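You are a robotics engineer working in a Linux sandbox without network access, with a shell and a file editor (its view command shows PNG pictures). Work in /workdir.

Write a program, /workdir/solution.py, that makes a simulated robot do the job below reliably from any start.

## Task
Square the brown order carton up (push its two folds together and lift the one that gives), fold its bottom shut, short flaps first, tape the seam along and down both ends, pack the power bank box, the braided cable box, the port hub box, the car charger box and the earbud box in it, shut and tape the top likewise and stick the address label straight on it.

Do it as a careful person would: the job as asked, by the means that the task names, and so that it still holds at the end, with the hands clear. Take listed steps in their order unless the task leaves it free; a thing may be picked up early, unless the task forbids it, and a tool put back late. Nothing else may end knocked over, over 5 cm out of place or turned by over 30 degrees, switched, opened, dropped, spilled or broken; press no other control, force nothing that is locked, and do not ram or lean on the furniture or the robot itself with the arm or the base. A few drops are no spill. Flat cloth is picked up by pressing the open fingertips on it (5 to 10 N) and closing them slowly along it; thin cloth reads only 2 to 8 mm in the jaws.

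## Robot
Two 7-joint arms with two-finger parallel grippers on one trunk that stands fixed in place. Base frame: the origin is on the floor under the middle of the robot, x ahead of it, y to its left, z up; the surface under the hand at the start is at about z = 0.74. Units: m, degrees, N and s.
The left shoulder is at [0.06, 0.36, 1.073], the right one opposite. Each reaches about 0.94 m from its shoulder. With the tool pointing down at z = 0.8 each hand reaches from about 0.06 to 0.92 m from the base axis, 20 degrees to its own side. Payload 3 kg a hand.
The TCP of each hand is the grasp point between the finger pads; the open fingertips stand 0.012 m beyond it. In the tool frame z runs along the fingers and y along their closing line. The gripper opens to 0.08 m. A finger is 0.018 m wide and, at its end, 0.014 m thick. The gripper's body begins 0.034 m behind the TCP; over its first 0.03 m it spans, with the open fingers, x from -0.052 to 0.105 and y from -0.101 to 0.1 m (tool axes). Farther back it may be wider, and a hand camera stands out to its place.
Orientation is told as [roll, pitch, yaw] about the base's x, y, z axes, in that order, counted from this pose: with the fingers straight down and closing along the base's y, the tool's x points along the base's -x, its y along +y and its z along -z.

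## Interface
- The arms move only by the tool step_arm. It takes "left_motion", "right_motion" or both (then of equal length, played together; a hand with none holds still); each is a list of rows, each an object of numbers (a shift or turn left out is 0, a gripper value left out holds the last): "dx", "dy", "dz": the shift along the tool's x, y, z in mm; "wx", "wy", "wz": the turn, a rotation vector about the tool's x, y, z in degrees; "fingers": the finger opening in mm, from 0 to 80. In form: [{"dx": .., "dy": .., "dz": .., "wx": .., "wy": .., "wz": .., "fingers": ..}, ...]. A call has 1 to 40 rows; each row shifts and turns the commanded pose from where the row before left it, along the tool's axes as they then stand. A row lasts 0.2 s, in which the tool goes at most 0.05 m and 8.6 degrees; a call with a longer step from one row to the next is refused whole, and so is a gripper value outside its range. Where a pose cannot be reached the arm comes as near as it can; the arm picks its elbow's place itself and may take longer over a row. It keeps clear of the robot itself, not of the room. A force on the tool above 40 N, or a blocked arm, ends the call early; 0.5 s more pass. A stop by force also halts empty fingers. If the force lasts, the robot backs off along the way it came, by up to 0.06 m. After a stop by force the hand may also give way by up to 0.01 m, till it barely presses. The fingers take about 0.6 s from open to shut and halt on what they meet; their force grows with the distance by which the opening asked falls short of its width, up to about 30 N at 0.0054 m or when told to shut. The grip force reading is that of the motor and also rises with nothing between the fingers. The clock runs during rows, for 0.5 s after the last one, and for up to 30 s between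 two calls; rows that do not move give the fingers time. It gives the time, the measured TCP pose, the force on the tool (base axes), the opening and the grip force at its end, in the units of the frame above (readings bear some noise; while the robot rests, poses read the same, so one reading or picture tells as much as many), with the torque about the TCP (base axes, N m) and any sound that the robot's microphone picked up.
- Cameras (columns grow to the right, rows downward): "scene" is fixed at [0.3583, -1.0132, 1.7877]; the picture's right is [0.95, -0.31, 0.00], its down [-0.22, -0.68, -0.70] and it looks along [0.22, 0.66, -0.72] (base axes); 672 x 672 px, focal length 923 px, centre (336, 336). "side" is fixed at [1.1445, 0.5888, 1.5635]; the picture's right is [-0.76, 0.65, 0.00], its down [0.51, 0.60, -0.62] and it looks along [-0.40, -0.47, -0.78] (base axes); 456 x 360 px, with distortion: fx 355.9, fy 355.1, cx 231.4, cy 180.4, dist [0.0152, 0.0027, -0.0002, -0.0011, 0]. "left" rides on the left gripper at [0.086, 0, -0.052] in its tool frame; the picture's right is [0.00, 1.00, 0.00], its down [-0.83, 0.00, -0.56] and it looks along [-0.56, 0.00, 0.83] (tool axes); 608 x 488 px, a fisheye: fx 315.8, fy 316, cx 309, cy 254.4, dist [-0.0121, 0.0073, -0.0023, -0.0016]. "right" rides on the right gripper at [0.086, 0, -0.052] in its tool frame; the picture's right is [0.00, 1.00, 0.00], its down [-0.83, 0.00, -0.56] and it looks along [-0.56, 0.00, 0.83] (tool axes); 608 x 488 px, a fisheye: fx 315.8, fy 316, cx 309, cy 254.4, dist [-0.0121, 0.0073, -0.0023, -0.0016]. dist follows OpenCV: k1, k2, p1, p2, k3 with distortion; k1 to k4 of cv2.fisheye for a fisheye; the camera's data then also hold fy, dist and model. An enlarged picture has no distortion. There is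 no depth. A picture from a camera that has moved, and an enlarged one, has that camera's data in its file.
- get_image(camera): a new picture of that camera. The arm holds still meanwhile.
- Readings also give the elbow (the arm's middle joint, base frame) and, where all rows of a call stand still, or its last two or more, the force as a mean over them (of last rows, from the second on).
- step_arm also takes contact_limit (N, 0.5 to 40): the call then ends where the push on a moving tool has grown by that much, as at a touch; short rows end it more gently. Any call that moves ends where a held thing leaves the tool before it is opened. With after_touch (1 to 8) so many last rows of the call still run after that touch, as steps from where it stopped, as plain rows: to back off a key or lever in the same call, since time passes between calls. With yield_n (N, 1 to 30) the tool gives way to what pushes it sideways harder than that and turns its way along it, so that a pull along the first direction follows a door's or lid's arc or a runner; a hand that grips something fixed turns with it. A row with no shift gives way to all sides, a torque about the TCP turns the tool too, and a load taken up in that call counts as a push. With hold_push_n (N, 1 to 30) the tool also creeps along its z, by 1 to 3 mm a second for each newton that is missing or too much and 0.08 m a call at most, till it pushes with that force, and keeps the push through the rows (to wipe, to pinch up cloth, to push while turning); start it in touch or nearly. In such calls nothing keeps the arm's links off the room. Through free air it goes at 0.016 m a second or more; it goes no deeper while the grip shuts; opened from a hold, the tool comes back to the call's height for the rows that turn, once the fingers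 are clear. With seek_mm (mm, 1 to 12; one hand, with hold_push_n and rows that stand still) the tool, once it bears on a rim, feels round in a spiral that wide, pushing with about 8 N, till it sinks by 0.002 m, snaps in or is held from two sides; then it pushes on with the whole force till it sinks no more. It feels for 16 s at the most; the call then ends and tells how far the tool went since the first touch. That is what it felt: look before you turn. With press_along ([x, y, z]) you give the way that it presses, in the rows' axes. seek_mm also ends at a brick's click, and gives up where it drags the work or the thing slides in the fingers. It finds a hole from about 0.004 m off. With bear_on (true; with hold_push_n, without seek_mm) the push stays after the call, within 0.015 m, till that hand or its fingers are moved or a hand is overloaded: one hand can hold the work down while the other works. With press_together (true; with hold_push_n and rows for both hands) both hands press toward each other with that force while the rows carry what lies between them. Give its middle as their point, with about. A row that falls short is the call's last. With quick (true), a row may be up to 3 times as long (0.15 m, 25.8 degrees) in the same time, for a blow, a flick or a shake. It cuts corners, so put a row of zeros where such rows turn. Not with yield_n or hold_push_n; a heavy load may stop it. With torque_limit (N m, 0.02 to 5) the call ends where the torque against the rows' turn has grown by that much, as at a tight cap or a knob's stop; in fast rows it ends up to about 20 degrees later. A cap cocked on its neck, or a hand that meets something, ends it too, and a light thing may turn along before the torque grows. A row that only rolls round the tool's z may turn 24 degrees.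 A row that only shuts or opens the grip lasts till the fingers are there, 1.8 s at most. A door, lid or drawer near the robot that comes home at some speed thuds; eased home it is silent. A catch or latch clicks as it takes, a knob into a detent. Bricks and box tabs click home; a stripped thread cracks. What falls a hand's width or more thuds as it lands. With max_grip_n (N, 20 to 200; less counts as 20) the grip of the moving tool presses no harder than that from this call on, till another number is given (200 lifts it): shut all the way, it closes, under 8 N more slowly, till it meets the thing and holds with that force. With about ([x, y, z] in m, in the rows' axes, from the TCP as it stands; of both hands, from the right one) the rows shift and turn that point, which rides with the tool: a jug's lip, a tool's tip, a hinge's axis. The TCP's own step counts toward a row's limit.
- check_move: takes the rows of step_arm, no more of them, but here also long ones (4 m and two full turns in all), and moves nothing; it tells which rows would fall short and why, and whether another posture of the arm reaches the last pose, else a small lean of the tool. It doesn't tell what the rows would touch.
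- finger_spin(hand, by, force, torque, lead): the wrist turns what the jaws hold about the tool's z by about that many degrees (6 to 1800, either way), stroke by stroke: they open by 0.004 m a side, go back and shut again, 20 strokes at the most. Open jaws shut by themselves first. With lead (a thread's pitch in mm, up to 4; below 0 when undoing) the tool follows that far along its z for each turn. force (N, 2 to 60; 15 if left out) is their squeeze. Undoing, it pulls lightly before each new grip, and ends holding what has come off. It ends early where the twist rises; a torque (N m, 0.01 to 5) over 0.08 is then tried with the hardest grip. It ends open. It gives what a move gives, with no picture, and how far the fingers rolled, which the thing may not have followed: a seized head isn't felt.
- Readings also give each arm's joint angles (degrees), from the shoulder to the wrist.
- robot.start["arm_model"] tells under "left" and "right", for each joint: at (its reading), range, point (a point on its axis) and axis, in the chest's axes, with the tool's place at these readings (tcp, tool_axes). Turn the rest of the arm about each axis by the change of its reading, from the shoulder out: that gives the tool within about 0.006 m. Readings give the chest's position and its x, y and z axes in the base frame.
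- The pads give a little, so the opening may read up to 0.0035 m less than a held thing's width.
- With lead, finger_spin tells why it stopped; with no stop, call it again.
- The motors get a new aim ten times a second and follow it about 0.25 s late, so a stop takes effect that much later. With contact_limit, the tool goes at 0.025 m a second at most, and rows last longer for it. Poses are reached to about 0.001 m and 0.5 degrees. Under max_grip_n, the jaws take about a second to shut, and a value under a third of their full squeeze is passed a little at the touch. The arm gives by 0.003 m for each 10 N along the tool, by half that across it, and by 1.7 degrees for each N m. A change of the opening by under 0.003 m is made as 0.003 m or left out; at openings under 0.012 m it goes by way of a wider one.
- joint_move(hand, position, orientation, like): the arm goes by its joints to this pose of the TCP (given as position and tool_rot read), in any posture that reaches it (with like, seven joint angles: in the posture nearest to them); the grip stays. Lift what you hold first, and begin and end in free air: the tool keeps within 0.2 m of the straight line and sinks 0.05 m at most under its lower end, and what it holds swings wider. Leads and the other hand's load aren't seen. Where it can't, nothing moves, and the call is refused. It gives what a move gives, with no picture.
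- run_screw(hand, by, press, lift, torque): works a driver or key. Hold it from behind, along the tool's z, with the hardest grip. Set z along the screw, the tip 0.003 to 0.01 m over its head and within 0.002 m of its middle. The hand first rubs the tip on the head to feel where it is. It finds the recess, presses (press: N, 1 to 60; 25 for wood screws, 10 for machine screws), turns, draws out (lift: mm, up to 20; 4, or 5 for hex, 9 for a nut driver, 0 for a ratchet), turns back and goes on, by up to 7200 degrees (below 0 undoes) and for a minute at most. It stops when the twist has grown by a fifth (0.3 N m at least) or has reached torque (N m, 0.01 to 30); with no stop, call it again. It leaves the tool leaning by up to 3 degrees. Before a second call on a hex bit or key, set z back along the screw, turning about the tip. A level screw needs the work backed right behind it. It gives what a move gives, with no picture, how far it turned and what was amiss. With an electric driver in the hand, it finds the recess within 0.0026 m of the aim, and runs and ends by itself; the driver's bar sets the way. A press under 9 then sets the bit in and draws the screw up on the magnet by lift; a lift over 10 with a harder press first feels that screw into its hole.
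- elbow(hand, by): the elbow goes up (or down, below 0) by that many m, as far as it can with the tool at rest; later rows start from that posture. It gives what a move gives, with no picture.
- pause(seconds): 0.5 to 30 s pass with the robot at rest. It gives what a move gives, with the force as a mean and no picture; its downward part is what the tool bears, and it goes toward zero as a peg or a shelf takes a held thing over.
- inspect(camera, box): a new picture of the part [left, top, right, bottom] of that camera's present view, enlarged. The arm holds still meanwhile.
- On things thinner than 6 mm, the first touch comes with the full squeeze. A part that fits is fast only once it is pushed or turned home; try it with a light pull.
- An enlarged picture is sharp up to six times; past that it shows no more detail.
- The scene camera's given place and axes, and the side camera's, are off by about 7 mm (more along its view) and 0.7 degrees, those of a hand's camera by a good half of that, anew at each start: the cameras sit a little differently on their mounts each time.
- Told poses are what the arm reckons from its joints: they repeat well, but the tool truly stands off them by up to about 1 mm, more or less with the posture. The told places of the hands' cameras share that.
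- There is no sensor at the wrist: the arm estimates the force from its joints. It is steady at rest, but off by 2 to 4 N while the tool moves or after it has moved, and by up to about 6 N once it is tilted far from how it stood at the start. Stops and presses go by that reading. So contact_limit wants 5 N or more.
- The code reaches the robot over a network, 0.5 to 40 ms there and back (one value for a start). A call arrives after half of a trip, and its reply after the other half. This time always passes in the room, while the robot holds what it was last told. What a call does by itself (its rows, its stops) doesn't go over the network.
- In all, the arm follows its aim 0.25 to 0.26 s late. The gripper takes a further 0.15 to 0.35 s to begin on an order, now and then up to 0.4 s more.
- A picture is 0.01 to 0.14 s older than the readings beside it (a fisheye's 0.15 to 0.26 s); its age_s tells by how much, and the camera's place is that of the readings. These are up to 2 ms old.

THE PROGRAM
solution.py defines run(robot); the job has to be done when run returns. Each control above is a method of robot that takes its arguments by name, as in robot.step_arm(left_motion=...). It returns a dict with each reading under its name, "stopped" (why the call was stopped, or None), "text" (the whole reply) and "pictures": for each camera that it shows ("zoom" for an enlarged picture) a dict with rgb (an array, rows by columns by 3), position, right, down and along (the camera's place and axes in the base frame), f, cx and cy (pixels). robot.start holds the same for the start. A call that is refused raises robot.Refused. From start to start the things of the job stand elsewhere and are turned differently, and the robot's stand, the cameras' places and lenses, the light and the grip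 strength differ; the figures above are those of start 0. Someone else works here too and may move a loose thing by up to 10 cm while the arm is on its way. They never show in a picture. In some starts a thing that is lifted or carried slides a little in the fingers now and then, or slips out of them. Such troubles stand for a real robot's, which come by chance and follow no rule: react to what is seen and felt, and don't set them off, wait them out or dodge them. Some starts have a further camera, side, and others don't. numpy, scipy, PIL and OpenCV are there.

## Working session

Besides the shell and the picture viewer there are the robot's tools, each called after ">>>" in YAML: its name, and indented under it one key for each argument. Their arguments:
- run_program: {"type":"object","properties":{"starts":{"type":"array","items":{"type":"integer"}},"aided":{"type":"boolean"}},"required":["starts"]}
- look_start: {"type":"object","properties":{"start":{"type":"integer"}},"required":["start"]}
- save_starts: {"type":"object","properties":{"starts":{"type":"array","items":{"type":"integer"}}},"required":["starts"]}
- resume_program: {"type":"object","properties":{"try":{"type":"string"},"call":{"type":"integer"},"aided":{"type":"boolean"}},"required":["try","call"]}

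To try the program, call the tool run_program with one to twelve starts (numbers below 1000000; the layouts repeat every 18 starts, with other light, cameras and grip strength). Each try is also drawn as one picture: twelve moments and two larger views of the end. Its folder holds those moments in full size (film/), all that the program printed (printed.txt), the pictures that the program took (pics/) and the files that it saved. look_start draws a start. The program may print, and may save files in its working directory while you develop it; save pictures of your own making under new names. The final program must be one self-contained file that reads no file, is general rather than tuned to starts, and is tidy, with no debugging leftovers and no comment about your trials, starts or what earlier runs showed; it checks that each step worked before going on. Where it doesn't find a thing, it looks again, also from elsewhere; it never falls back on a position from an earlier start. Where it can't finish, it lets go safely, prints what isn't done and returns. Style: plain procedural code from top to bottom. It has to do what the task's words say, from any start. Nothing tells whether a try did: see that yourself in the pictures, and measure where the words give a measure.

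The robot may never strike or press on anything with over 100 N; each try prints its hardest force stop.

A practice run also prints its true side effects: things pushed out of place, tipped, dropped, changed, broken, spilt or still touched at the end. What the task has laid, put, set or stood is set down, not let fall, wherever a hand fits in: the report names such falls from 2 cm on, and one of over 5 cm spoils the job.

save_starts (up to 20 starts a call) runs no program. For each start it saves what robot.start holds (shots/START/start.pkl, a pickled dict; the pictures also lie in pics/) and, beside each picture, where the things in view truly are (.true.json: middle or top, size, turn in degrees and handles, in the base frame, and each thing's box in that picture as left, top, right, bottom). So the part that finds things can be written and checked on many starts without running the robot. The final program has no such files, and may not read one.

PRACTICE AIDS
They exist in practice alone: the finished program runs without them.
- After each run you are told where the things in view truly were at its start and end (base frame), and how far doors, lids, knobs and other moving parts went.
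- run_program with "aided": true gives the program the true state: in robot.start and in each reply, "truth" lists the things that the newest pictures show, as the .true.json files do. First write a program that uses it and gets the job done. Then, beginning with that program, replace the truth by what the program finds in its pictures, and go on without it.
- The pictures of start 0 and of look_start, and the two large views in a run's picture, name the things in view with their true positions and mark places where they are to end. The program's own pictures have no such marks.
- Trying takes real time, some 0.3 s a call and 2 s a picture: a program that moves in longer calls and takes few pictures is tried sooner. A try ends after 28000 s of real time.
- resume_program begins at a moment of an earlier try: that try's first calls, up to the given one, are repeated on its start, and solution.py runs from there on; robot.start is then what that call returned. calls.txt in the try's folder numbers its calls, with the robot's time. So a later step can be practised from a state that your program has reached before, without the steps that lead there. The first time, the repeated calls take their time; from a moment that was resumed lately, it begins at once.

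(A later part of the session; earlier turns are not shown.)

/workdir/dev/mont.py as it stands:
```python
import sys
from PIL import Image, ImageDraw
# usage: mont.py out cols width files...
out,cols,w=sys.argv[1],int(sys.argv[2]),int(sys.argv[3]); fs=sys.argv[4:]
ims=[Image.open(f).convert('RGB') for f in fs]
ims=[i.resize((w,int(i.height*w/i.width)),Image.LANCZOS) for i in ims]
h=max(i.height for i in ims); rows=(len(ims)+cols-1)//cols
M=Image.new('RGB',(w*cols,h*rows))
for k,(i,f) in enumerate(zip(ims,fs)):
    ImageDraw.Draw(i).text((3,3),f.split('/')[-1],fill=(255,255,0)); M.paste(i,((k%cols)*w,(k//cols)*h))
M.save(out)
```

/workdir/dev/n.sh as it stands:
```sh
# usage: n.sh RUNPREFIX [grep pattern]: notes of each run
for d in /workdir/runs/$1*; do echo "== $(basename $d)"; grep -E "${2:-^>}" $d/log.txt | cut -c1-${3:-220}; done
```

>>> run_program:
  starts: [0,1,2,4]
  aided: true

```text
start 0: the program ran to its end; ended at 48 s after 32 calls; force stops 0; side effects: none; picture: runs/084_start0/film.png
truly, at the start (base frame, m): brown order carton middle [0.676, 0.099, 0.742], turned -82.0 degrees; power bank box middle [0.847, 0.296, 0.758], turned -2.0 degrees; brown order carton inside top [0.632, 0.093, 0.833], turned -82.0 degrees; braided cable box middle [0.845, 0.41, 0.753], turned -23.0 degrees; port hub box middle [0.827, -0.249, 0.754], turned -11.0 degrees; car charger box middle [0.639, 0.381, 0.758], turned -18.0 degrees; earbud box middle [0.653, 0.289, 0.759], turned 13.0 degrees; address label middle [0.817, -0.425, 0.815], turned -60.0 degrees; brown order carton back wall middle [0.7, -0.08, 0.752], turned to 178.0 degrees (shut 90.0, open 0.0); brown order carton back bottom flap middle [0.605, -0.092, 0.752], turned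 to 0.0 degrees (shut 90.0, open 0.0); brown order carton right bottom flap middle [0.614, -0.132, 0.745], turned to -0.0 degrees (shut 90.0, open 0.0); brown order carton right wall middle [0.706, -0.12, 0.745], turned to 2.0 degrees (shut 90.0, open 0.0); brown order carton left bottom flap middle [0.579, 0.126, 0.749], turned to 0.0 degrees (shut 90.0, open 0.0); brown order carton right top flap middle [0.797, -0.107, 0.745], turned to -0.0 degrees (shut 90.0, open 0.0); brown order carton back top flap middle [0.796, -0.067, 0.752], turned to 0.0 degrees (shut 90.0, open 0.0); brown order carton front bottom flap middle [0.581, 0.086, 0.742], turned to 0.0 degrees (shut 90.0, open 0.0)
truly, at the end (base frame, m): brown order carton middle [0.676, 0.099, 0.742], turned -82.0 degrees; power bank box middle [0.847, 0.296, 0.758], turned -2.0 degrees; brown order carton inside top [0.632, 0.093, 0.833], turned -82.0 degrees; braided cable box middle [0.845, 0.41, 0.753], turned -23.0 degrees; port hub box middle [0.827, -0.249, 0.754], turned -11.0 degrees; car charger box middle [0.639, 0.381, 0.758], turned -18.0 degrees; earbud box middle [0.653, 0.289, 0.759], turned 13.0 degrees; address label middle [0.817, -0.425, 0.815], turned -60.0 degrees; red tape gun middle [0.641, -0.414, 0.769], turned 90.0 degrees; label feeder middle [0.839, -0.413, 0.777], turned -60.0 degrees; brown order carton right bottom flap middle [0.614, -0.132, 0.745], turned to -0.0 degrees (shut 90.0, open 0.0); brown order carton back bottom flap middle [0.605, -0.092, 0.752], turned to 0.0 degrees (shut 90.0, open 0.0); brown order carton back wall middle [0.7, -0.08, 0.752], turned to 178.0 degrees (shut 90.0, open 0.0); brown order carton right top flap middle [0.797, -0.107, 0.745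], turned to -0.0 degrees (shut 90.0, open 0.0); brown order carton back top flap middle [0.796, -0.067, 0.752], turned to 0.0 degrees (shut 90.0, open 0.0); brown order carton left wall middle [0.671, 0.138, 0.749], turned to 2.0 degrees (shut 90.0, open 0.0)
truly, parts that move: brown order carton back wall turns from 90 (shut) to 0 (open) degrees: 178 at the start, 178 to 178 on the way, 178 at the end; brown order carton back bottom flap turns from 90 (shut) to 0 (open) degrees: 0 at the start, 0 to 0 on the way, 0 at the end; brown order carton right bottom flap turns from 90 (shut) to 0 (open) degrees: -0 at the start, -0 to -0 on the way, -0 at the end; brown order carton right wall turns from 90 (shut) to 0 (open) degrees: 2 at the start, 2 to 2 on the way, 2 at the end; brown order carton left bottom flap turns from 90 (shut) to 0 (open) degrees: 0 at the start, 0 to 0 on the way, 0 at the end; brown order carton right top flap turns from 90 (shut) to 0 (open) degrees: -0 at the start, -0 to -0 on the way, -0 at the end; brown order carton back top flap turns from 90 (shut) to 0 (open) degrees: 0 at the start, 0 to 0 on the way, 0 at the end; brown order carton front bottom flap turns from 90 (shut) to 0 (open) degrees: 0 at the start, 0 to 0 on the way, 0 at the end

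start 1: the program ran to its end; ended at 102 s after 63 calls; force stops 0; side effects: none; picture: runs/084_start1/film.png
truly, at the start (base frame, m): brown order carton middle [0.66, 0.108, 0.742], turned -90.0 degrees; power bank box middle [0.841, 0.274, 0.758], turned -4.0 degrees; brown order carton inside top [0.615, 0.107, 0.833], turned -90.0 degrees; braided cable box middle [0.861, 0.403, 0.753], turned 12.0 degrees; port hub box middle [0.882, -0.192, 0.754], turned 2.0 degrees; car charger box middle [0.604, 0.369, 0.758], turned -12.0 degrees; earbud box middle [0.694, 0.288, 0.759], turned -1.0 degrees; address label middle [0.868, -0.394, 0.815], turned -105.0 degrees; red tape gun middle [0.625, -0.444, 0.769], turned 96.0 degrees
truly, at the end (base frame, m): brown order carton middle [0.66, 0.108, 0.742], turned -90.0 degrees; power bank box middle [0.841, 0.274, 0.758], turned -4.0 degrees; brown order carton inside top [0.615, 0.107, 0.833], turned -90.0 degrees; braided cable box middle [0.861, 0.403, 0.753], turned 12.0 degrees; port hub box middle [0.882, -0.192, 0.754], turned 2.0 degrees; car charger box middle [0.604, 0.369, 0.758], turned -12.0 degrees; earbud box middle [0.694, 0.288, 0.759], turned -1.0 degrees; address label middle [0.868, -0.394, 0.815], turned -105.0 degrees; red tape gun middle [0.629, -0.445, 0.769], turned 96.0 degrees; label feeder middle [0.893, -0.401, 0.777], turned -105.0 degrees; brown order carton right wall middle [0.662, -0.112, 0.745], turned to 2.0 degrees (shut 90.0, open 0.0); brown order carton right bottom flap middle [0.569, -0.113, 0.745], turned to -0.0 degrees (shut 90.0, open 0.0); brown order carton right top flap middle [0.754, -0.111, 0.745], turned to -0.0 degrees (shut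 90.0, open 0.0); brown order carton left wall middle [0.659, 0.148, 0.749], turned to 2.0 degrees (shut 90.0, open 0.0); brown order carton left bottom flap middle [0.567, 0.147, 0.749], turned to 0.0 degrees (shut 90.0, open 0.0)
truly, parts that move: brown order carton left wall turns from 90 (shut) to 0 (open) degrees: 2 at the start, 2 to 2 on the way, 2 at the end; brown order carton left bottom flap turns from 90 (shut) to 0 (open) degrees: 0 at the start, 0 to 0 on the way, 0 at the end; brown order carton right wall turns from 90 (shut) to 0 (open) degrees: 2 at the start, 2 to 2 on the way, 2 at the end; brown order carton right bottom flap turns from 90 (shut) to 0 (open) degrees: -0 at the start, -0 to -0 on the way, -0 at the end; brown order carton right top flap turns from 90 (shut) to 0 (open) degrees: -0 at the start, -0 to -0 on the way, -0 at the end; brown order carton back wall turns from 90 (shut) to 0 (open) degrees: 178 at the start, 178 to 178 on the way, 178 at the end; brown order carton back bottom flap turns from 90 (shut) to 0 (open) degrees: 0 at the start, 0 to 0 on the way, 0 at the end; brown order carton back top flap turns from 90 (shut) to 0 (open) degrees: 0 at the start, 0 to 0 on the way, 0 at the end

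start 2: the program ran to its end; ended at 102 s after 63 calls; force stops 0; side effects: none; picture: runs/084_start2/film.png
truly, at the start (base frame, m): brown order carton middle [0.707, 0.053, 0.742], turned -83.0 degrees; power bank box middle [0.861, 0.281, 0.758], turned 3.0 degrees; brown order carton inside top [0.663, 0.047, 0.833], turned -83.0 degrees; braided cable box middle [0.85, 0.413, 0.753], turned -32.0 degrees; port hub box middle [0.905, -0.258, 0.754], turned 9.0 degrees; car charger box middle [0.661, 0.368, 0.758], turned -11.0 degrees; earbud box middle [0.63, 0.263, 0.759], turned 26.0 degrees; address label middle [0.899, -0.394, 0.815], turned -120.0 degrees; red tape gun middle [0.627, -0.424, 0.769], turned 90.0 degrees
truly, at the end (base frame, m): brown order carton middle [0.707, 0.053, 0.742], turned -83.0 degrees; power bank box middle [0.861, 0.281, 0.758], turned 3.0 degrees; brown order carton inside top [0.663, 0.047, 0.833], turned -83.0 degrees; braided cable box middle [0.85, 0.413, 0.753], turned -32.0 degrees; port hub box middle [0.905, -0.258, 0.754], turned 9.0 degrees; car charger box middle [0.661, 0.368, 0.758], turned -11.0 degrees; earbud box middle [0.63, 0.263, 0.759], turned 26.0 degrees; address label middle [0.899, -0.394, 0.815], turned -120.0 degrees; red tape gun middle [0.628, -0.425, 0.769], turned 90.0 degrees; label feeder middle [0.922, -0.407, 0.777], turned -120.0 degrees; brown order carton right bottom flap middle [0.643, -0.177, 0.745], turned to -0.0 degrees (shut 90.0, open 0.0); brown order carton right wall middle [0.735, -0.165, 0.745], turned to 2.0 degrees (shut 90.0, open 0.0); brown order carton back bottom flap middle [0.634, -0.138, 0.752], turned to 0.0 degrees (shut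 90.0, open 0.0); brown order carton back wall middle [0.73, -0.125, 0.752], turned to 178.0 degrees (shut 90.0, open 0.0); brown order carton back top flap middle [0.825, -0.113, 0.752], turned to 0.0 degrees (shut 90.0, open 0.0)
truly, parts that move: brown order carton right bottom flap turns from 90 (shut) to 0 (open) degrees: -0 at the start, -0 to -0 on the way, -0 at the end; brown order carton back bottom flap turns from 90 (shut) to 0 (open) degrees: 0 at the start, 0 to 0 on the way, 0 at the end; brown order carton right wall turns from 90 (shut) to 0 (open) degrees: 2 at the start, 2 to 2 on the way, 2 at the end; brown order carton back wall turns from 90 (shut) to 0 (open) degrees: 178 at the start, 178 to 178 on the way, 178 at the end; brown order carton right top flap turns from 90 (shut) to 0 (open) degrees: -0 at the start, -0 to -0 on the way, -0 at the end; brown order carton back top flap turns from 90 (shut) to 0 (open) degrees: 0 at the start, 0 to 0 on the way, 0 at the end

start 4: the program ran to its end; ended at 101 s after 63 calls; force stops 0; side effects: none; picture: runs/084_start4/film.png
truly, at the start (base frame, m): brown order carton middle [0.686, 0.094, 0.742], turned -92.0 degrees; power bank box middle [0.823, 0.29, 0.758], turned -7.0 degrees; brown order carton inside top [0.641, 0.096, 0.833], turned -92.0 degrees; braided cable box middle [0.847, 0.417, 0.753], turned 11.0 degrees; port hub box middle [0.813, -0.274, 0.754], turned -25.0 degrees; car charger box middle [0.679, 0.41, 0.758], turned 27.0 degrees; earbud box middle [0.69, 0.284, 0.759], turned -3.0 degrees; address label middle [0.886, -0.409, 0.815], turned -81.0 degrees; brown order carton back wall middle [0.681, -0.086, 0.752], turned to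 178.0 degrees (shut 90.0, open 0.0); brown order carton back bottom flap middle [0.584, -0.083, 0.752], turned to 0.0 degrees (shut 90.0, open 0.0); brown order carton back top flap middle [0.777, -0.088, 0.752], turned to 0.0 degrees (shut 90.0, open 0.0); red tape gun middle [0.647, -0.437, 0.769], turned 82.0 degrees; brown order carton left bottom flap middle [0.595, 0.137, 0.749], turned to 0.0 degrees (shut 90.0, open 0.0); brown order carton front bottom flap middle [0.59, 0.097, 0.742], turned to 0.0 degrees (shut 90.0, open 0.0); brown order carton front top flap middle [0.782, 0.091, 0.742], turned to 0.0 degrees (shut 90.0, open 0.0); brown order carton left wall middle [0.687, 0.134, 0.749], turned to 2.0 degrees (shut 90.0, open 0.0)
truly, at the end (base frame, m): brown order carton middle [0.686, 0.094, 0.742], turned -92.0 degrees; power bank box middle [0.823, 0.29, 0.758], turned -7.0 degrees; brown order carton inside top [0.641, 0.096, 0.833], turned -92.0 degrees; braided cable box middle [0.847, 0.417, 0.753], turned 11.0 degrees; port hub box middle [0.813, -0.274, 0.754], turned -25.0 degrees; car charger box middle [0.679, 0.41, 0.758], turned 27.0 degrees; earbud box middle [0.69, 0.284, 0.759], turned -3.0 degrees; address label middle [0.886, -0.409, 0.815], turned -81.0 degrees; red tape gun middle [0.651, -0.436, 0.769], turned 80.0 degrees; label feeder middle [0.912, -0.405, 0.777], turned -81.0 degrees; brown order carton right wall middle [0.679, -0.126, 0.745], turned to 2.0 degrees (shut 90.0, open 0.0); brown order carton right bottom flap middle [0.587, -0.123, 0.745], turned to -0.0 degrees (shut 90.0, open 0.0); brown order carton right top flap middle [0.772, -0.128, 0.745], turned to -0.0 degrees (shut 90.0, open 0.0); brown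 order carton left bottom flap middle [0.595, 0.137, 0.749], turned to 0.0 degrees (shut 90.0, open 0.0); brown order carton back wall middle [0.681, -0.086, 0.752], turned to 178.0 degrees (shut 90.0, open 0.0); brown order carton left wall middle [0.687, 0.134, 0.749], turned to 2.0 degrees (shut 90.0, open 0.0)
truly, parts that move: brown order carton back wall turns from 90 (shut) to 0 (open) degrees: 178 at the start, 178 to 178 on the way, 178 at the end; brown order carton back bottom flap turns from 90 (shut) to 0 (open) degrees: 0 at the start, 0 to 0 on the way, 0 at the end; brown order carton back top flap turns from 90 (shut) to 0 (open) degrees: 0 at the start, 0 to 0 on the way, 0 at the end; brown order carton left bottom flap turns from 90 (shut) to 0 (open) degrees: 0 at the start, 0 to 0 on the way, 0 at the end; brown order carton front bottom flap turns from 90 (shut) to 0 (open) degrees: 0 at the start, 0 to 0 on the way, 0 at the end; brown order carton front top flap turns from 90 (shut) to 0 (open) degrees: 0 at the start, 0 to 0 on the way, 0 at the end; brown order carton left wall turns from 90 (shut) to 0 (open) degrees: 2 at the start, 2 to 2 on the way, 2 at the end; brown order carton right wall turns from 90 (shut) to 0 (open) degrees: 2 at the start, 2 to 2 on the way, 2 at the end
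```

```bash
cd /workdir && sh dev/n.sh 084 '^>|!' 200
```

```text
== 084_start0
> 9 0.03 0.004 False 29.9 0.0218 0 [0.619, -0.401, 0.828] [-0.19, -0.2, -0.01] [-0.2 -0.1 -3.3]
> 20 0.03 0 False 30.3 0.0218 0 [0.62, -0.401, 0.829] [-0.34, 0.11, -0.08] [ 1.3 -0.1 -3.8]
> 30 0.03 -0.008 False 23.3 0.0 0 [0.641, -0.414, 0.769] [0.1, 0.16, -0.11] [ 1.5 -1.   0.8]
#31 main:1390 t48 R(2,-1,1)w0.0 [ 0.641 -0.45   0.828] q[4, 28, -11, 120, -18, 31, -82]  !['stopped in row 1 (right hand): the held thing left the tool; the commanded pose is now the measured one']
> 31 FAILED a move fell short (stopped in row 1 (right hand): the held thing left the tool; the commanded pose is now the measured one)
== 084_start1
> 9 0.03 0.004 False 34.0 0.0218 0 [0.625, -0.445, 0.829] [0.03, -0.34, -0.09] [-0.3  0.1 -5.3]
> 20 0.03 0 False 34.0 0.0218 0 [0.626, -0.445, 0.828] [0.02, -0.46, 0.01] [ 0.  -0.4 -5.2]
> 30 0.03 -0.008 False 33.9 0.0218 0 [0.627, -0.445, 0.829] [-0.07, -0.31, 0.05] [-1.1  0.2 -4.3]
> 40 0.03 -0.016 False 33.7 0.0218 0 [0.627, -0.445, 0.828] [-0.09, -0.11, -0.13] [ 0.3  0.3 -6. ]
> 50 0.03 -0.026 False 33.6 0.0218 0 [0.628, -0.445, 0.828] [-0.11, -0.33, 0.04] [-0.6  0.3 -5. ]
> 60 0.041 0 False 33.7 0.0218 0 [0.628, -0.445, 0.829] [0.15, -0.41, 0.18] [-0.5 -1.5 -4.4]
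== 084_start2
> 9 0.03 0.004 False 42.5 0.022 0 [0.627, -0.424, 0.829] [-0.37, -0.22, 0.24] [-1.4  0.9 -2.9]
> 20 0.03 0 False 42.8 0.022 0 [0.627, -0.424, 0.829] [-0.38, -0.21, 0.09] [-1.8  1.9 -2.1]
> 30 0.03 -0.008 False 42.9 0.022 0 [0.627, -0.425, 0.828] [-0.61, -0.23, 0.1] [-2.   1.5 -3.6]
> 40 0.03 -0.016 False 43.2 0.022 0 [0.627, -0.424, 0.828] [-0.32, -0.23, -0.01] [-1.   0.2 -2.7]
> 50 0.03 -0.026 False 42.8 0.022 0 [0.627, -0.425, 0.829] [-0.63, -0.27, 0.03] [-0.8  1.2 -3.6]
> 60 0.041 0 False 43.3 0.022 0 [0.627, -0.425, 0.829] [-0.35, -0.23, 0.06] [-2.4  1.1 -2.8]
== 084_start4
> 9 0.03 0.004 False 23.4 0.0219 1 [0.646, -0.437, 0.828] [-0.32, -0.16, 0.13] [-1.5  1.3 -4.6]
> 20 0.03 0 False 24.2 0.022 0 [0.647, -0.438, 0.829] [-0.5, -0.15, -0.12] [-0.4  1.1 -5.1]
> 30 0.03 -0.008 False 24.0 0.022 16 [0.648, -0.44, 0.814] [-0.46, -0.17, -0.05] [-0.3  1.1 -5.3]
> 40 0.03 -0.016 False 24.2 0.022 17 [0.648, -0.441, 0.81] [-0.26, -0.18, 0.08] [-1.5  0.3 -5. ]
> 50 0.03 -0.026 False 24.2 0.022 16 [0.65, -0.44, 0.809] [-0.55, -0.24, 0.09] [-1.5  2.8 -2.9]
> 60 0.041 0 False 24.3 0.0219 1 [0.65, -0.437, 0.829] [-0.38, -0.2, -0.06] [-1.2  0.9 -4.9]
```

```bash
cd /workdir && sed -n '/^#26/,/^#31/p' runs/084_start0/log.txt | cut -c1-200; ls runs/084_start4/pics | grep png | tr '\n' ' '; python3 dev/mont.py v/a.png 3 600 $(ls runs/084_start{0,1,4}/pics/01[0-4]_right.png | head -6)
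```

```text
#26 main:1386 t41 R(0,-1,1)w40.0 [ 0.64  -0.451  0.77 ] q[4, 36, -11, 118, -18, 25, -81] 
#27 main:1386 t42 R(-0,1,1)w21.8 [ 0.64  -0.451  0.77 ] q[4, 36, -12, 118, -19, 24, -80] 
#28 main:1387 t43 R(1,-0,-0)w29.1 [ 0.641 -0.451  0.83 ] q[4, 28, -11, 120, -19, 30, -82] 
#29 main:1387 t48 
> 30 0.03 -0.008 False 23.3 0.0 0 [0.641, -0.414, 0.769] [0.1, 0.16, -0.11] [ 1.5 -1.   0.8]
#31 main:1390 t48 R(2,-1,1)w0.0 [ 0.641 -0.45   0.828] q[4, 28, -11, 120, -18, 31, -82]  !['stopped in row 1 (right hand): the held thing left the tool; the commanded pose is now the measured one']
000_left.png 000_right.png 000_scene.png 000_side.png 003_right.png 011_scene.png 012_right.png 017_right.png 024_scene.png 029_right.png 036_scene.png 041_right.png 049_scene.png 054_right.png 061_scene.png 066_right.png 073_scene.png 
```

View /workdir/v/a.png

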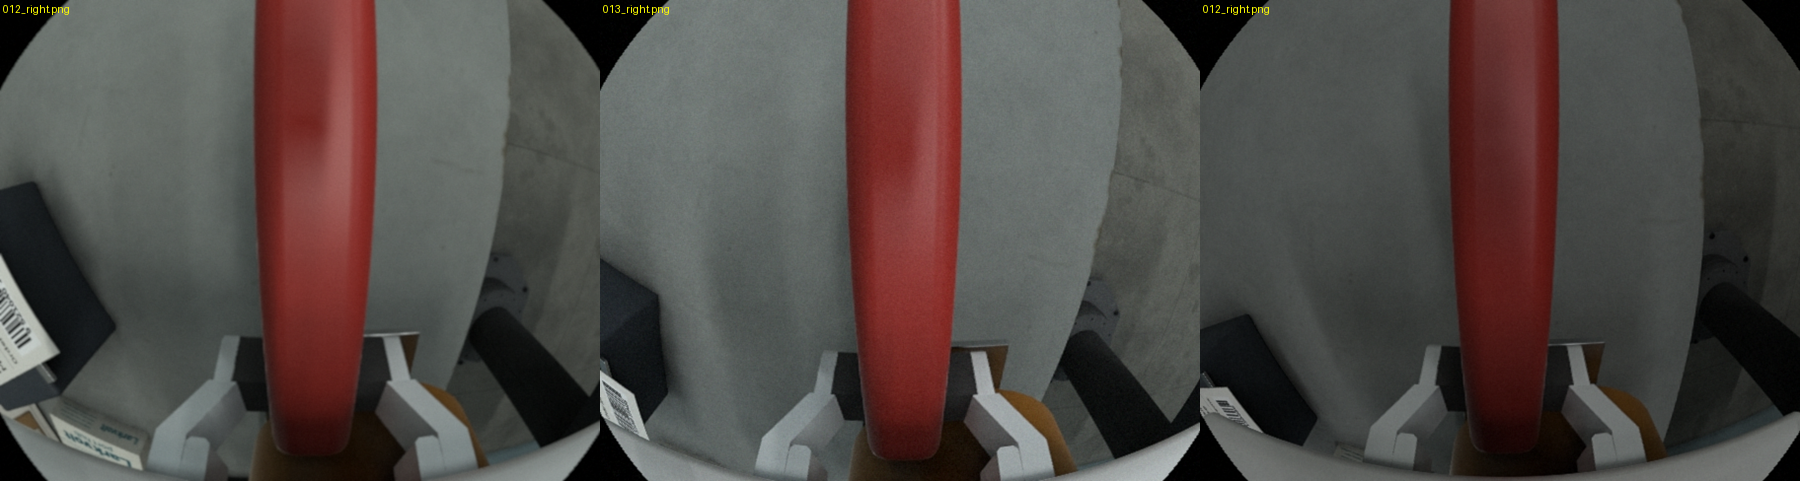

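```bash
cd /workdir; wc -l src/*.py dev/tail.py; cat src/a_motion.py
```

```text
  236 src/a_motion.py
  281 src/b_vision.py
  295 src/c_carton.py
  159 src/d_tape.py
  223 src/e_pack.py
   77 src/f_label.py
   20 src/g_run.py
   87 dev/tail.py
 1378 total
"""Make up the order carton, pack it, tape it and label it."""
import cv2
import numpy as np
from scipy.optimize import least_squares
from scipy.spatial.transform import Rotation

# Lengths are in metres and angles in degrees. A flat pose is (x, y, heading). It spans a frame
# with u along the heading, w to the left of u and z up from the floor.
TABLE = 0.74
LENGTH, WIDTH, DEPTH, FLAP, BOARD = 0.26, 0.18, 0.10, 0.088, 0.0037
RIM_ON_FLAPS = TABLE + FLAP + DEPTH + 0.003
RIM_ON_BOTTOM = TABLE + DEPTH + 0.004
FEEDER_TOP = TABLE + 0.075
WORK = np.array([0.672, -0.045, -30.0])  # both arms reach all round a carton that stands like this
PACK = np.array([0.655, 0.03, 0.0])  # standing like this it leaves room to pick the boxes up
BASE = np.zeros(3)
HANDS = ("left", "right")
UP = np.array([0.0, 0.0, 1.0])
TOOL_DOWN = np.diag([-1.0, 1.0, -1.0])
POSTURE = [0, 0, 0, 106, 15, 73, -74]  # of either arm at its place of rest
TIP = 0.012  # the fingertips stand this far beyond the TCP

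state = {"sounds": ""}


class Failed(Exception):
    """A step could not be done."""


# ---------------------------------------------------------------- geometry

def unit(v):
    v = np.asarray(v, float)
    return v / np.linalg.norm(v)


def cos(angle):
    return np.cos(np.radians(angle))


def sin(angle):
    return np.sin(np.radians(angle))


def wrap(angle, period=360.0):
    return (angle + period / 2) % period - period / 2


def turn(axis, angle):
    return Rotation.from_rotvec(unit(axis) * np.radians(angle)).as_matrix()


def way(pose, u, w, z=0.0):
    """A direction of the pose's frame in base axes."""
    c, s = cos(pose[2]), sin(pose[2])
    return np.array([u * c - w * s, u * s + w * c, z])


def at(pose, u, w, z):
    """A point of the pose's frame in the base frame."""
    return np.array([pose[0], pose[1], 0.0]) + way(pose, u, w, z)


def local(pose, point):
    """A point of the base frame in the pose's frame."""
    return way((0, 0, -pose[2]), point[0] - pose[0], point[1] - pose[1], point[2])


def shifted(pose, u, w, angle=0.0):
    return np.array([*at(pose, u, w, 0)[:2], pose[2] + angle])


def down(pose, camera, lean=(0, 0)):
    """Tool axes: fingers down, the camera toward (u, w), the wrist leaning toward (u, w)."""
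    x = unit(way(pose, *camera))
    axes = np.column_stack([x, np.cross(-UP, x), -UP])
    angle = np.hypot(*lean)
    return turn(np.cross(UP, way(pose, *lean)), angle) @ axes if angle else axes


# ---------------------------------------------------------------- the arms

def call(name, **arguments):
    try:
        reply = getattr(state["robot"], name)(**arguments)
    except state["robot"].Refused as refusal:
        raise Failed("the robot refused a call (%s)" % refusal)
    if "left_position" in reply:
        state["reading"] = reply
        state["sounds"] += "".join(line for line in reply["text"].splitlines() if line.startswith("heard"))
    return reply


def heard(sound):
    """Tell whether this sound has come since the last time of asking."""
    sounds, state["sounds"] = state["sounds"], ""
    return sound in sounds


def tool(hand):
    """The measured position and axes of a hand."""
    reading = state["reading"]
    axes = Rotation.from_euler("xyz", reading[hand + "_tool_rot"], degrees=True).as_matrix()
    return np.array(reading[hand + "_position"], float), axes @ TOOL_DOWN


def force(hand):
    return np.array(state["reading"][hand + "_ft_force"], float)


def opening(hand):
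    return state["reading"][hand + "_width"]


def in_reach(hand, position, axes):
    wrist = position - 0.21 * axes[:, 2] - [0.06, 0.36 if hand == "left" else -0.36, 1.073]
    along = wrist @ axes[:, 2]
    return np.hypot(along, np.linalg.norm(wrist - along * axes[:, 2]) - 0.088) < 0.705


def plan(targets, step, angle):
    """Rows that lead the hands together through lists of (position, axes[, fingers])."""
    now = {hand: state["aim"][hand] for hand in targets}
    rows = {hand: [] for hand in targets}
    for points in zip(*targets.values()):
        legs, count = {}, 1
        for hand, point in zip(targets, points):
            position, axes = now[hand]
            shift = np.zeros(3) if point[0] is None else point[0] - position
            spin = np.zeros(3) if point[1] is None else Rotation.from_matrix(axes.T @ point[1]).as_rotvec()
            legs[hand] = shift, spin, point[2] if len(point) > 2 else None
            count = max(count, np.linalg.norm(shift) / step, np.degrees(np.linalg.norm(spin)) / angle)
        count = int(np.ceil(count - 1e-6))
        for hand, (shift, spin, fingers) in legs.items():
            position, axes = now[hand]
            for _ in range(count):
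                values = [*(axes.T @ shift * 1000 / count), *(np.degrees(spin) / count)]
                row = dict(zip(("dx", "dy", "dz", "wx", "wy", "wz"), map(float, values)))
                if fingers is not None:
                    row["fingers"] = float(fingers)
                rows[hand].append(row)
                axes = axes @ Rotation.from_rotvec(spin / count).as_matrix()
            now[hand] = position + shift, axes
    return rows, now


def move(left=None, right=None, step=0.04, angle=8.0, touch=None):
    """Move the hands; with touch (N), end at a contact and tell whether there was one."""
    targets = {hand: points if isinstance(points, list) else [points]
               for hand, points in zip(HANDS, (left, right)) if points is not None}
    rows, end = plan(targets, step, angle)
    options = {"contact_limit": touch} if touch else {}
    for first in range(0, len(next(iter(rows.values()))), 40):
        reply = call("step_arm", **{hand + "_motion": rows[hand][first:first + 40] for hand in rows}, **options)
        short = "out of reach" in reply["text"] or "would meet" in reply["text"]
        if reply["stopped"] or short:
            state["aim"].update({hand: tool(hand) for hand in rows})
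            if touch and not short:
                return True
            raise Failed("a move fell short (%s)" % (reply["stopped"] or "out of reach"))
    state["aim"].update(end)
    return False


def move_both(pairs, **options):
    """Move both hands through a list of (left target, right target)."""
    return move([pair[0] for pair in pairs], [pair[1] for pair in pairs], **options)


def move_one(hand, points, **options):
    return move(**{hand: points}, **options)


def settle(*hands):
    """Count further moves from where these hands truly are; for use in free air."""
    state["aim"].update({hand: tool(hand) for hand in hands or HANDS})


def press(hand, direction, newtons, limit):
    """From free air, creep along direction until the hand pushes this hard; tell how far off the touch was."""
    settle(hand)
    free, gone, pushing = force(hand), 0.0, 0.0
    while pushing < newtons:
        if gone > limit:
            raise Failed("the %s hand met nothing where it should press" % hand)
        step = np.clip((newtons - pushing) / 2500, 0.002 if pushing < 1.5 else 0.001, 0.003)
        move_one(hand, (state["aim"][hand][0] + step * direction, None))
        gone, pushing = gone + step, (free - force(hand)) @ direction
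    return gone - pushing / 1800


def fingers(**openings):
    call("step_arm", **{hand + "_motion": [{"fingers": float(mm)}] for hand, mm in openings.items()})


def raised(hand, by, *jaws):
    """The target that lies this much above the hand's present aim."""
    return (state["aim"][hand][0] + by * UP, None, *jaws)


def above(target, by, *jaws):
    return (target[0] + by * UP, target[1], *(jaws or target[2:]))


def side_of(hand):
    return 1 if hand == "left" else -1


def home(hand):
    """A hand's place of rest: its camera overlooks the work, and its wrist can turn far either way."""
    side = side_of(hand)
    return np.array([0.62, 0.28 * side, 1.16]), down(BASE, (-0.3, side), (0, 15 * side)), 80


def go_home(*hands):
    """Bring these hands to rest, and undo any twist that their arms have gathered."""
    hands = hands or HANDS
    move(**{hand: home(hand) for hand in hands})
    for hand in hands:
        if np.abs(state["reading"][hand + "_joint angles"][:4:2]).max() > 25:
            position, axes, _ = home(hand)
            orientation = Rotation.from_matrix(axes @ TOOL_DOWN).as_euler("xyz", degrees=True)
            call("joint_move", hand=hand, position=position.tolist(), orientation=orientation.tolist(), like=POSTURE)
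            settle(hand)


def back_off(*hands):
    """After a mishap, open these hands and take them up and away."""
    hands = hands or HANDS
    settle(*hands)
    fingers(**{hand: min(80, opening(hand) * 1000 + 14) for hand in hands})
    for hand in hands:
        position = state["aim"][hand][0]
        nearer = np.array([min(position[0], 0.76), position[1], max(position[2], 1.06)])
        move_one(hand, [raised(hand, 0.04), (nearer, None)], step=0.02)
    go_home(*hands)
```

```bash
cd /workdir; cat src/b_vision.py
```

```text
# ---------------------------------------------------------------- seeing

# Hues as the logarithms of red and of blue over green, counted from the table's grey.
HUES = {"brown": (0.22, -0.29), "yellow": (0.22, -0.86), "green": (-0.15, -0.82), "red": (0.75, -0.13),
        "blue": (-0.36, 0.17), "orange": (0.42, -0.65)}


def look(*hands):
    """Pictures from the hands' cameras, with the cameras' places and colours corrected."""
    call("pause", seconds=0.5)
    return [prepare(hand, call("get_image", camera=hand)["pictures"][hand]) for hand in hands]


def prepare(hand, picture):
    light = np.log(cv2.GaussianBlur(picture["rgb"].astype(np.float32), (0, 0), 0.8) + 6) - state["grey"][hand]
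    axes = np.column_stack([picture["right"], picture["down"], picture["along"]])
    return remounted(dict(picture, hand=hand, light=np.float32(light), axes=axes), state["mount"][hand])


def remounted(view, mount):
    """The view of a camera that sits off by this shift and turn, in its own axes."""
    return dict(view, position=view["position"] + view["axes"] @ mount[:3],
                axes=view["axes"] @ Rotation.from_rotvec(mount[3:]).as_matrix())


def project(view, points):
    """Where points of the base frame lie in a fisheye picture."""
    seen = (points - view["position"]) @ view["axes"]
    aside = np.linalg.norm(seen[..., :2], axis=-1) + 1e-9
    angle = np.minimum(np.arctan2(aside, seen[..., 2]), 1.3)
    bent = angle * np.polyval([*view["dist"][::-1], 1], angle ** 2)
    return seen[..., :2] * (bent / aside)[..., None] * [view["f"], view["fy"]] + [view["cx"] - 0.5, view["cy"] - 0.5]


def in_view(view, pixels):
    """Which pixels show the room rather than the lens's rim or the hand's own body."""
    height, width = view["rgb"].shape[:2]
    x, y = pixels[..., 0], pixels[..., 1]
    inside = (x > 3) & (x < width - 4) & (y > 3) & (y < height - 70)
    return inside & (np.hypot(x - view["cx"], y - view["cy"]) < 0.52 * width)


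def sample(image, pixels):
    pixels = pixels.astype(np.float32)
    return cv2.remap(image, pixels[..., 0], pixels[..., 1], cv2.INTER_LINEAR, borderMode=cv2.BORDER_REPLICATE)


def likeness(view, colour):
    """For each pixel, how much it has this colour: about 1 on such a thing and 0 on the table."""
    light = view["light"]
    hue = light[..., ::2] - light[..., 1:2]
    if colour == "white":
        return np.clip(light.min(-1), -0.4, 1) / 0.5
    axis = np.float32(HUES[colour]) / np.dot(HUES[colour], HUES[colour])
    return np.clip(np.minimum(hue @ axis, 1) - np.abs(hue @ (axis[::-1] * np.float32([1, -1]))), 0, 1)


def outline(faces, count):
    """So many points along each edge of each face."""
    parts = (np.arange(count)[:, None] + 0.5) / count
    return [(face[:, None] + parts * (np.roll(face, -1, 0) - face)[:, None]) for face in faces]


def find_edges(view, score, faces, count, reach):
    """Search across a model's silhouette for the picture's edges.

    Gives the silhouette's points (as indices), their outward normals, the edges' pixels and which edges were found.
    """
    rims = [project(view, rim) for rim in outline(faces, count)]
    mask = np.zeros(score.shape, np.float32)
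    for face, rim in zip(faces, rims):
        ring = np.concatenate([project(view, face)[:, None], rim], 1).reshape(-1, 2)
        cv2.fillPoly(mask, [np.int32(ring * 16)], 1.0, shift=4)
    pixels = np.concatenate(rims).reshape(-1, 2)
    normals = np.gradient(np.concatenate(rims), axis=1).reshape(-1, 2)[:, ::-1] * [1, -1]
    normals /= np.linalg.norm(normals, axis=1, keepdims=True) + 1e-9
    sides = sample(mask, pixels[:, None] + np.array([[-2.5], [2.5]]) * normals[:, None])
    normals *= np.sign(sides[:, :1] - sides[:, 1:])
    chosen = np.flatnonzero((np.abs(sides[:, 0] - sides[:, 1]) > 0.9) & in_view(view, pixels))
    pixels, normals = pixels[chosen], normals[chosen]
    if not len(chosen):
        return chosen, normals, pixels, np.zeros(0, bool)
    offsets = np.arange(-reach - 2, reach + 2.1, 0.5)
    profile = sample(score, pixels[:, None] + offsets[:, None] * normals[:, None])
    drop, offsets = profile[:, :-8] - profile[:, 8:], offsets[4:-4]
    best = np.argmax(drop * (1 - 0.4 * np.abs(offsets) / reach), 1)
    weight = np.maximum(drop, 0) ** 2 * (np.abs(offsets - offsets[best][:, None]) < 2.6) + 1e-9
    edges = pixels + normals * (weight @ offsets / weight.sum(1))[:, None]
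    return chosen, normals, edges, drop[np.arange(len(best)), best] > 0.25


def fit(scene, guess, spread, count=12, reaches=(24, 16, 10, 6, 4, 4)):
    """Adjust a scene's values until its silhouettes lie on the edges of coloured things.

    scene gives a list of (view, colour, faces) for values, and spread tells how far each may be off its guess.
    Gives the values and the share of the silhouettes that fits.
    """
    guess, spread = np.array(guess, float), np.array(spread, float)
    scores, values = [likeness(view, colour) for view, colour, _ in scene(guess)], guess
    for reach in reaches:
        marks = [find_edges(view, score, faces, count, reach) for (view, _, faces), score in zip(scene(values), scores)]

        def misfit(change):
            gaps = [change]
            for (view, _, faces), (chosen, normals, edges, found) in zip(scene(guess + change * spread), marks):
                points = np.concatenate(outline(faces, count)).reshape(-1, 3)[chosen]
                gaps.append(((project(view, points) - edges) * normals).sum(1)[found])
            return np.concatenate(gaps)

        result = least_squares(misfit, (values - guess) / spread, loss="cauchy", f_scale=reach / 5, max_nfev=8)
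        values = guess + result.x * spread
    fitting = np.sum(np.abs(result.fun[len(values):]) < 1.8)
    return values, fitting / max(sum(len(mark[0]) for mark in marks), 2 * count)


def fit_thing(views, colour, model, guess, spread=(0.02, 0.02, 10), **options):
    return fit(lambda values: [(view, colour, model(values)) for view in views], guess, spread, **options)


def table_grid(z, cell):
    x, y = np.meshgrid(np.arange(0.44, 1.08, cell), np.arange(-0.68, 0.68, cell))
    return np.stack([x, y, np.full_like(x, z)], -1)


def spot(views, colour, model, headings, cell=0.004):
    """The flat poses at which a model, seen from above, best matches the table's map of a colour."""
    grid = table_grid(max(face[:, 2].max() for face in model(BASE)), cell)
    pixels = [project(view, grid) for view in views]
    seen = [in_view(view, p) for view, p in zip(views, pixels)]
    chart = sum(sample(likeness(view, colour), p) * s for view, p, s in zip(views, pixels, seen))
    chart = np.float32(chart / np.maximum(sum(seen), 1))
    half = int(max(np.hypot(*face[:, :2].T).max() for face in model(BASE)) / cell) + 5
    matches = []
    for heading in headings:
        shape = np.zeros((2 * half + 1,) * 2, np.float32)
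        for face in model((0, 0, heading)):
            cv2.fillPoly(shape, [np.int32((face[:, :2] / cell + half) * 16)], 1.0, shift=4)
        ring = cv2.dilate(shape, np.ones((7, 7))) - shape
        matches.append(cv2.filter2D(chart, -1, shape / shape.sum() - ring / ring.sum()))
    best, poses = np.max(matches, 0), []
    for _ in range(4):
        row, column = np.unravel_index(best.argmax(), best.shape)
        if best[row, column] > 0.25:
            poses.append(np.array([*grid[row, column, :2], headings[np.argmax([m[row, column] for m in matches])]]))
        best[np.linalg.norm(grid - grid[row, column], axis=-1) < 0.05] = 0
    return poses


def locate(views, colour, model, headings=range(-90, 90, 6)):
    """The flat pose of the thing that best fits a model, or None."""
    fits = [fit_thing(views, colour, model, pose, count=8, reaches=(14, 8, 5, 3))
            for pose in spot(views, colour, model, headings)]
    state["fits"] = fits
    pose, share = max(fits, key=lambda result: result[1], default=(None, 0))
    return pose if share > (0.86 if colour == "white" else 0.62) else None


def search(hand, name, *thing):
    """Look for a thing (colour, model[, headings]) from one place after another over this hand's side."""
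    side = side_of(hand)
    for x, y, z in ((0.72, 0.36, 1.08), (0.78, 0.24, 1.1), (0.66, 0.48, 1.06), (0.6, 0.24, 1.12)):
        move_one(hand, (np.array([x, y * side, z]), down(BASE, (0, side), (-15, 0)), 80))
        pose = locate(look(hand), *thing)
        if pose is not None:
            return pose
    raise Failed("the %s was not found" % name)


def close_in(hand, pose, hover, name, *thing):
    """Hover over a thing and look again, until it lies where the hand expects it; give its flat pose."""
    for _ in range(4):
        move_one(hand, hover(pose))
        seen = locate(look(hand), *thing)
        if seen is not None and np.linalg.norm(seen[:2] - pose[:2]) < 0.015:
            return seen
        pose = search(hand, name, *thing) if seen is None else seen
    raise Failed("the %s did not stay in its place" % name)


def prism(pose, corners, low, high):
    """The faces of an upright prism over corners (u, w) of a pose."""
    foot = np.array([at(pose, u, w, low) for u, w in corners])
    top = foot + (high - low) * UP
    return [top] + [np.array([foot[k - 1], foot[k], top[k], top[k - 1]]) for k in range(len(corners)) if high > low]


def oblong(length, width, shift=0.0):
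    return np.array([[1, 1], [-1, 1], [-1, -1], [1, -1]]) * [length / 2, width / 2] + [shift, 0]


def measure_grey(view):
    """The light that the bare table sends: the commonest hue on it that is not the carton's brown."""
    pixels = project(view, table_grid(TABLE, 0.01)[8:-8, 12:-8])
    light = sample(view["light"], pixels)[in_view(view, pixels)]
    warmth = light[:, 0] - light[:, 2]
    grey = np.percentile(warmth, 20)
    for _ in range(3):
        table = np.abs(warmth - grey) < 0.12
        grey = np.median(warmth[table])
    return np.median(light[table], 0)


def measure_mounts(views, flat):
    """Find how the cameras sit on the hands, from how they see the flat carton from several sides."""
    def scene(values):
        carton, mounts = lying_faces(values[:4]), {"left": values[4:10], "right": values[10:]}
        return [(remounted(view, mounts[view["hand"]]), "brown", carton) for view in views]

    spread = [0.02, 0.02, 10, 0.5] + [0.004, 0.004, 0.008, 0.008, 0.008, 0.008] * 2
    values, share = fit(scene, [*flat, 2.0] + [0] * 12, spread, count=12)
    state["fits"] = values
    return {"left": values[4:10], "right": values[10:]}, share


def lying_faces(values):
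    """The tube that lies on a long wall at a flat pose, opened to an angle: the two sides of each wall."""
    long, short = np.array([LENGTH / 2, 0]), WIDTH * np.array([cos(values[3]), sin(values[3])])
    ring, faces = np.array([-long, long, long + short, short - long]) + [0, TABLE + BOARD], []
    for first, second, half in zip(ring, np.roll(ring, -1, 0), (0.1415, 0.139) * 2):
        along = unit(second - first)
        for out in (0, BOARD):
            ends = np.array([first + 0.0013 * along, second - 0.0013 * along]) + out * np.array([along[1], -along[0]])
            faces.append(np.array([at(values, ends[k, 0], side * half, ends[k, 1])
                                   for k, side in ((0, 1), (1, 1), (1, -1), (0, -1))]))
    return faces


def flat_faces(flat):
    return lying_faces([*flat, 2.0])


def standing_faces(values, rim):
    """The carton at a flat pose, with the angle of its corners and those of its far, left, near and right flaps."""
    half, side = LENGTH / 2 + 0.002, (WIDTH / 2 + 0.002) * np.array([cos(values[3]), sin(values[3])])
    corners = [(half, 0) - side, (half, 0) + side, (-half, 0) + side, (-half, 0) - side]
    faces = prism(values, corners, TABLE, rim)
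    for k, angle in enumerate(values[4:]):
        first, second = faces[0][k], faces[0][(k + 1) % 4]
        along = unit(second - first)
        flap = FLAP * (cos(angle) * UP + sin(angle) * np.cross(UP, along))
        first, second = first + 0.004 * along, second - 0.004 * along
        faces.append(np.array([first, second, second + flap, first + flap]))
    return faces


def gun_faces(gun):
    """The gun's red parts: its handle and the hub of its roll."""
    hub = [(0.0784 + 0.0375 * cos(angle), 0.0257 + 0.0375 * sin(angle)) for angle in range(0, 360, 30)]
    handle = prism(gun, oblong(0.1285, 0.021, -0.044), TABLE + 0.014, TABLE + 0.044)
    return handle + prism(gun, hub, TABLE + 0.0547, TABLE + 0.0547)


def label_faces(label, level=FEEDER_TOP):
    return prism(label, oblong(0.114, 0.076), level, level)


def see_carton(rim, *flap_angles, hands=HANDS):
    """Look at the standing carton and note its flat pose; give the angles of its corners and of its flaps.

    Each of flap_angles is a guess at how the far, left, near and right flaps may stand.
    """
    def best(views, shifts):
        guesses = [[*shifted(state["carton"], *shift), 90, *flaps] for shift in shifts for flaps in flap_angles]
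        spread = [0.02, 0.02, 8, 3, 10, 10, 10, 10]
        fits = [fit_thing(views, "brown", lambda values: standing_faces(values, rim), guess, spread) for guess in guesses]
        state["fits"] = fits
        return max(fits, key=lambda result: result[1])

    go_home(*hands)
    views = look(*hands)
    values, share = best(views, [(0, 0)])
    if share < 0.6:
        move(**{hand: (state["aim"][hand][0] + [0.05, 0.04 * side_of(hand), 0.02], None) for hand in hands})
        views += look(*hands)
        values, share = best(views, [(u, w) for u in (-0.07, 0, 0.07) for w in (-0.07, 0, 0.07)])
    if share < 0.45:
        raise Failed("the carton does not stand as it should")
    state["carton"] = values[:3]
    return values[3], values[4:]
```

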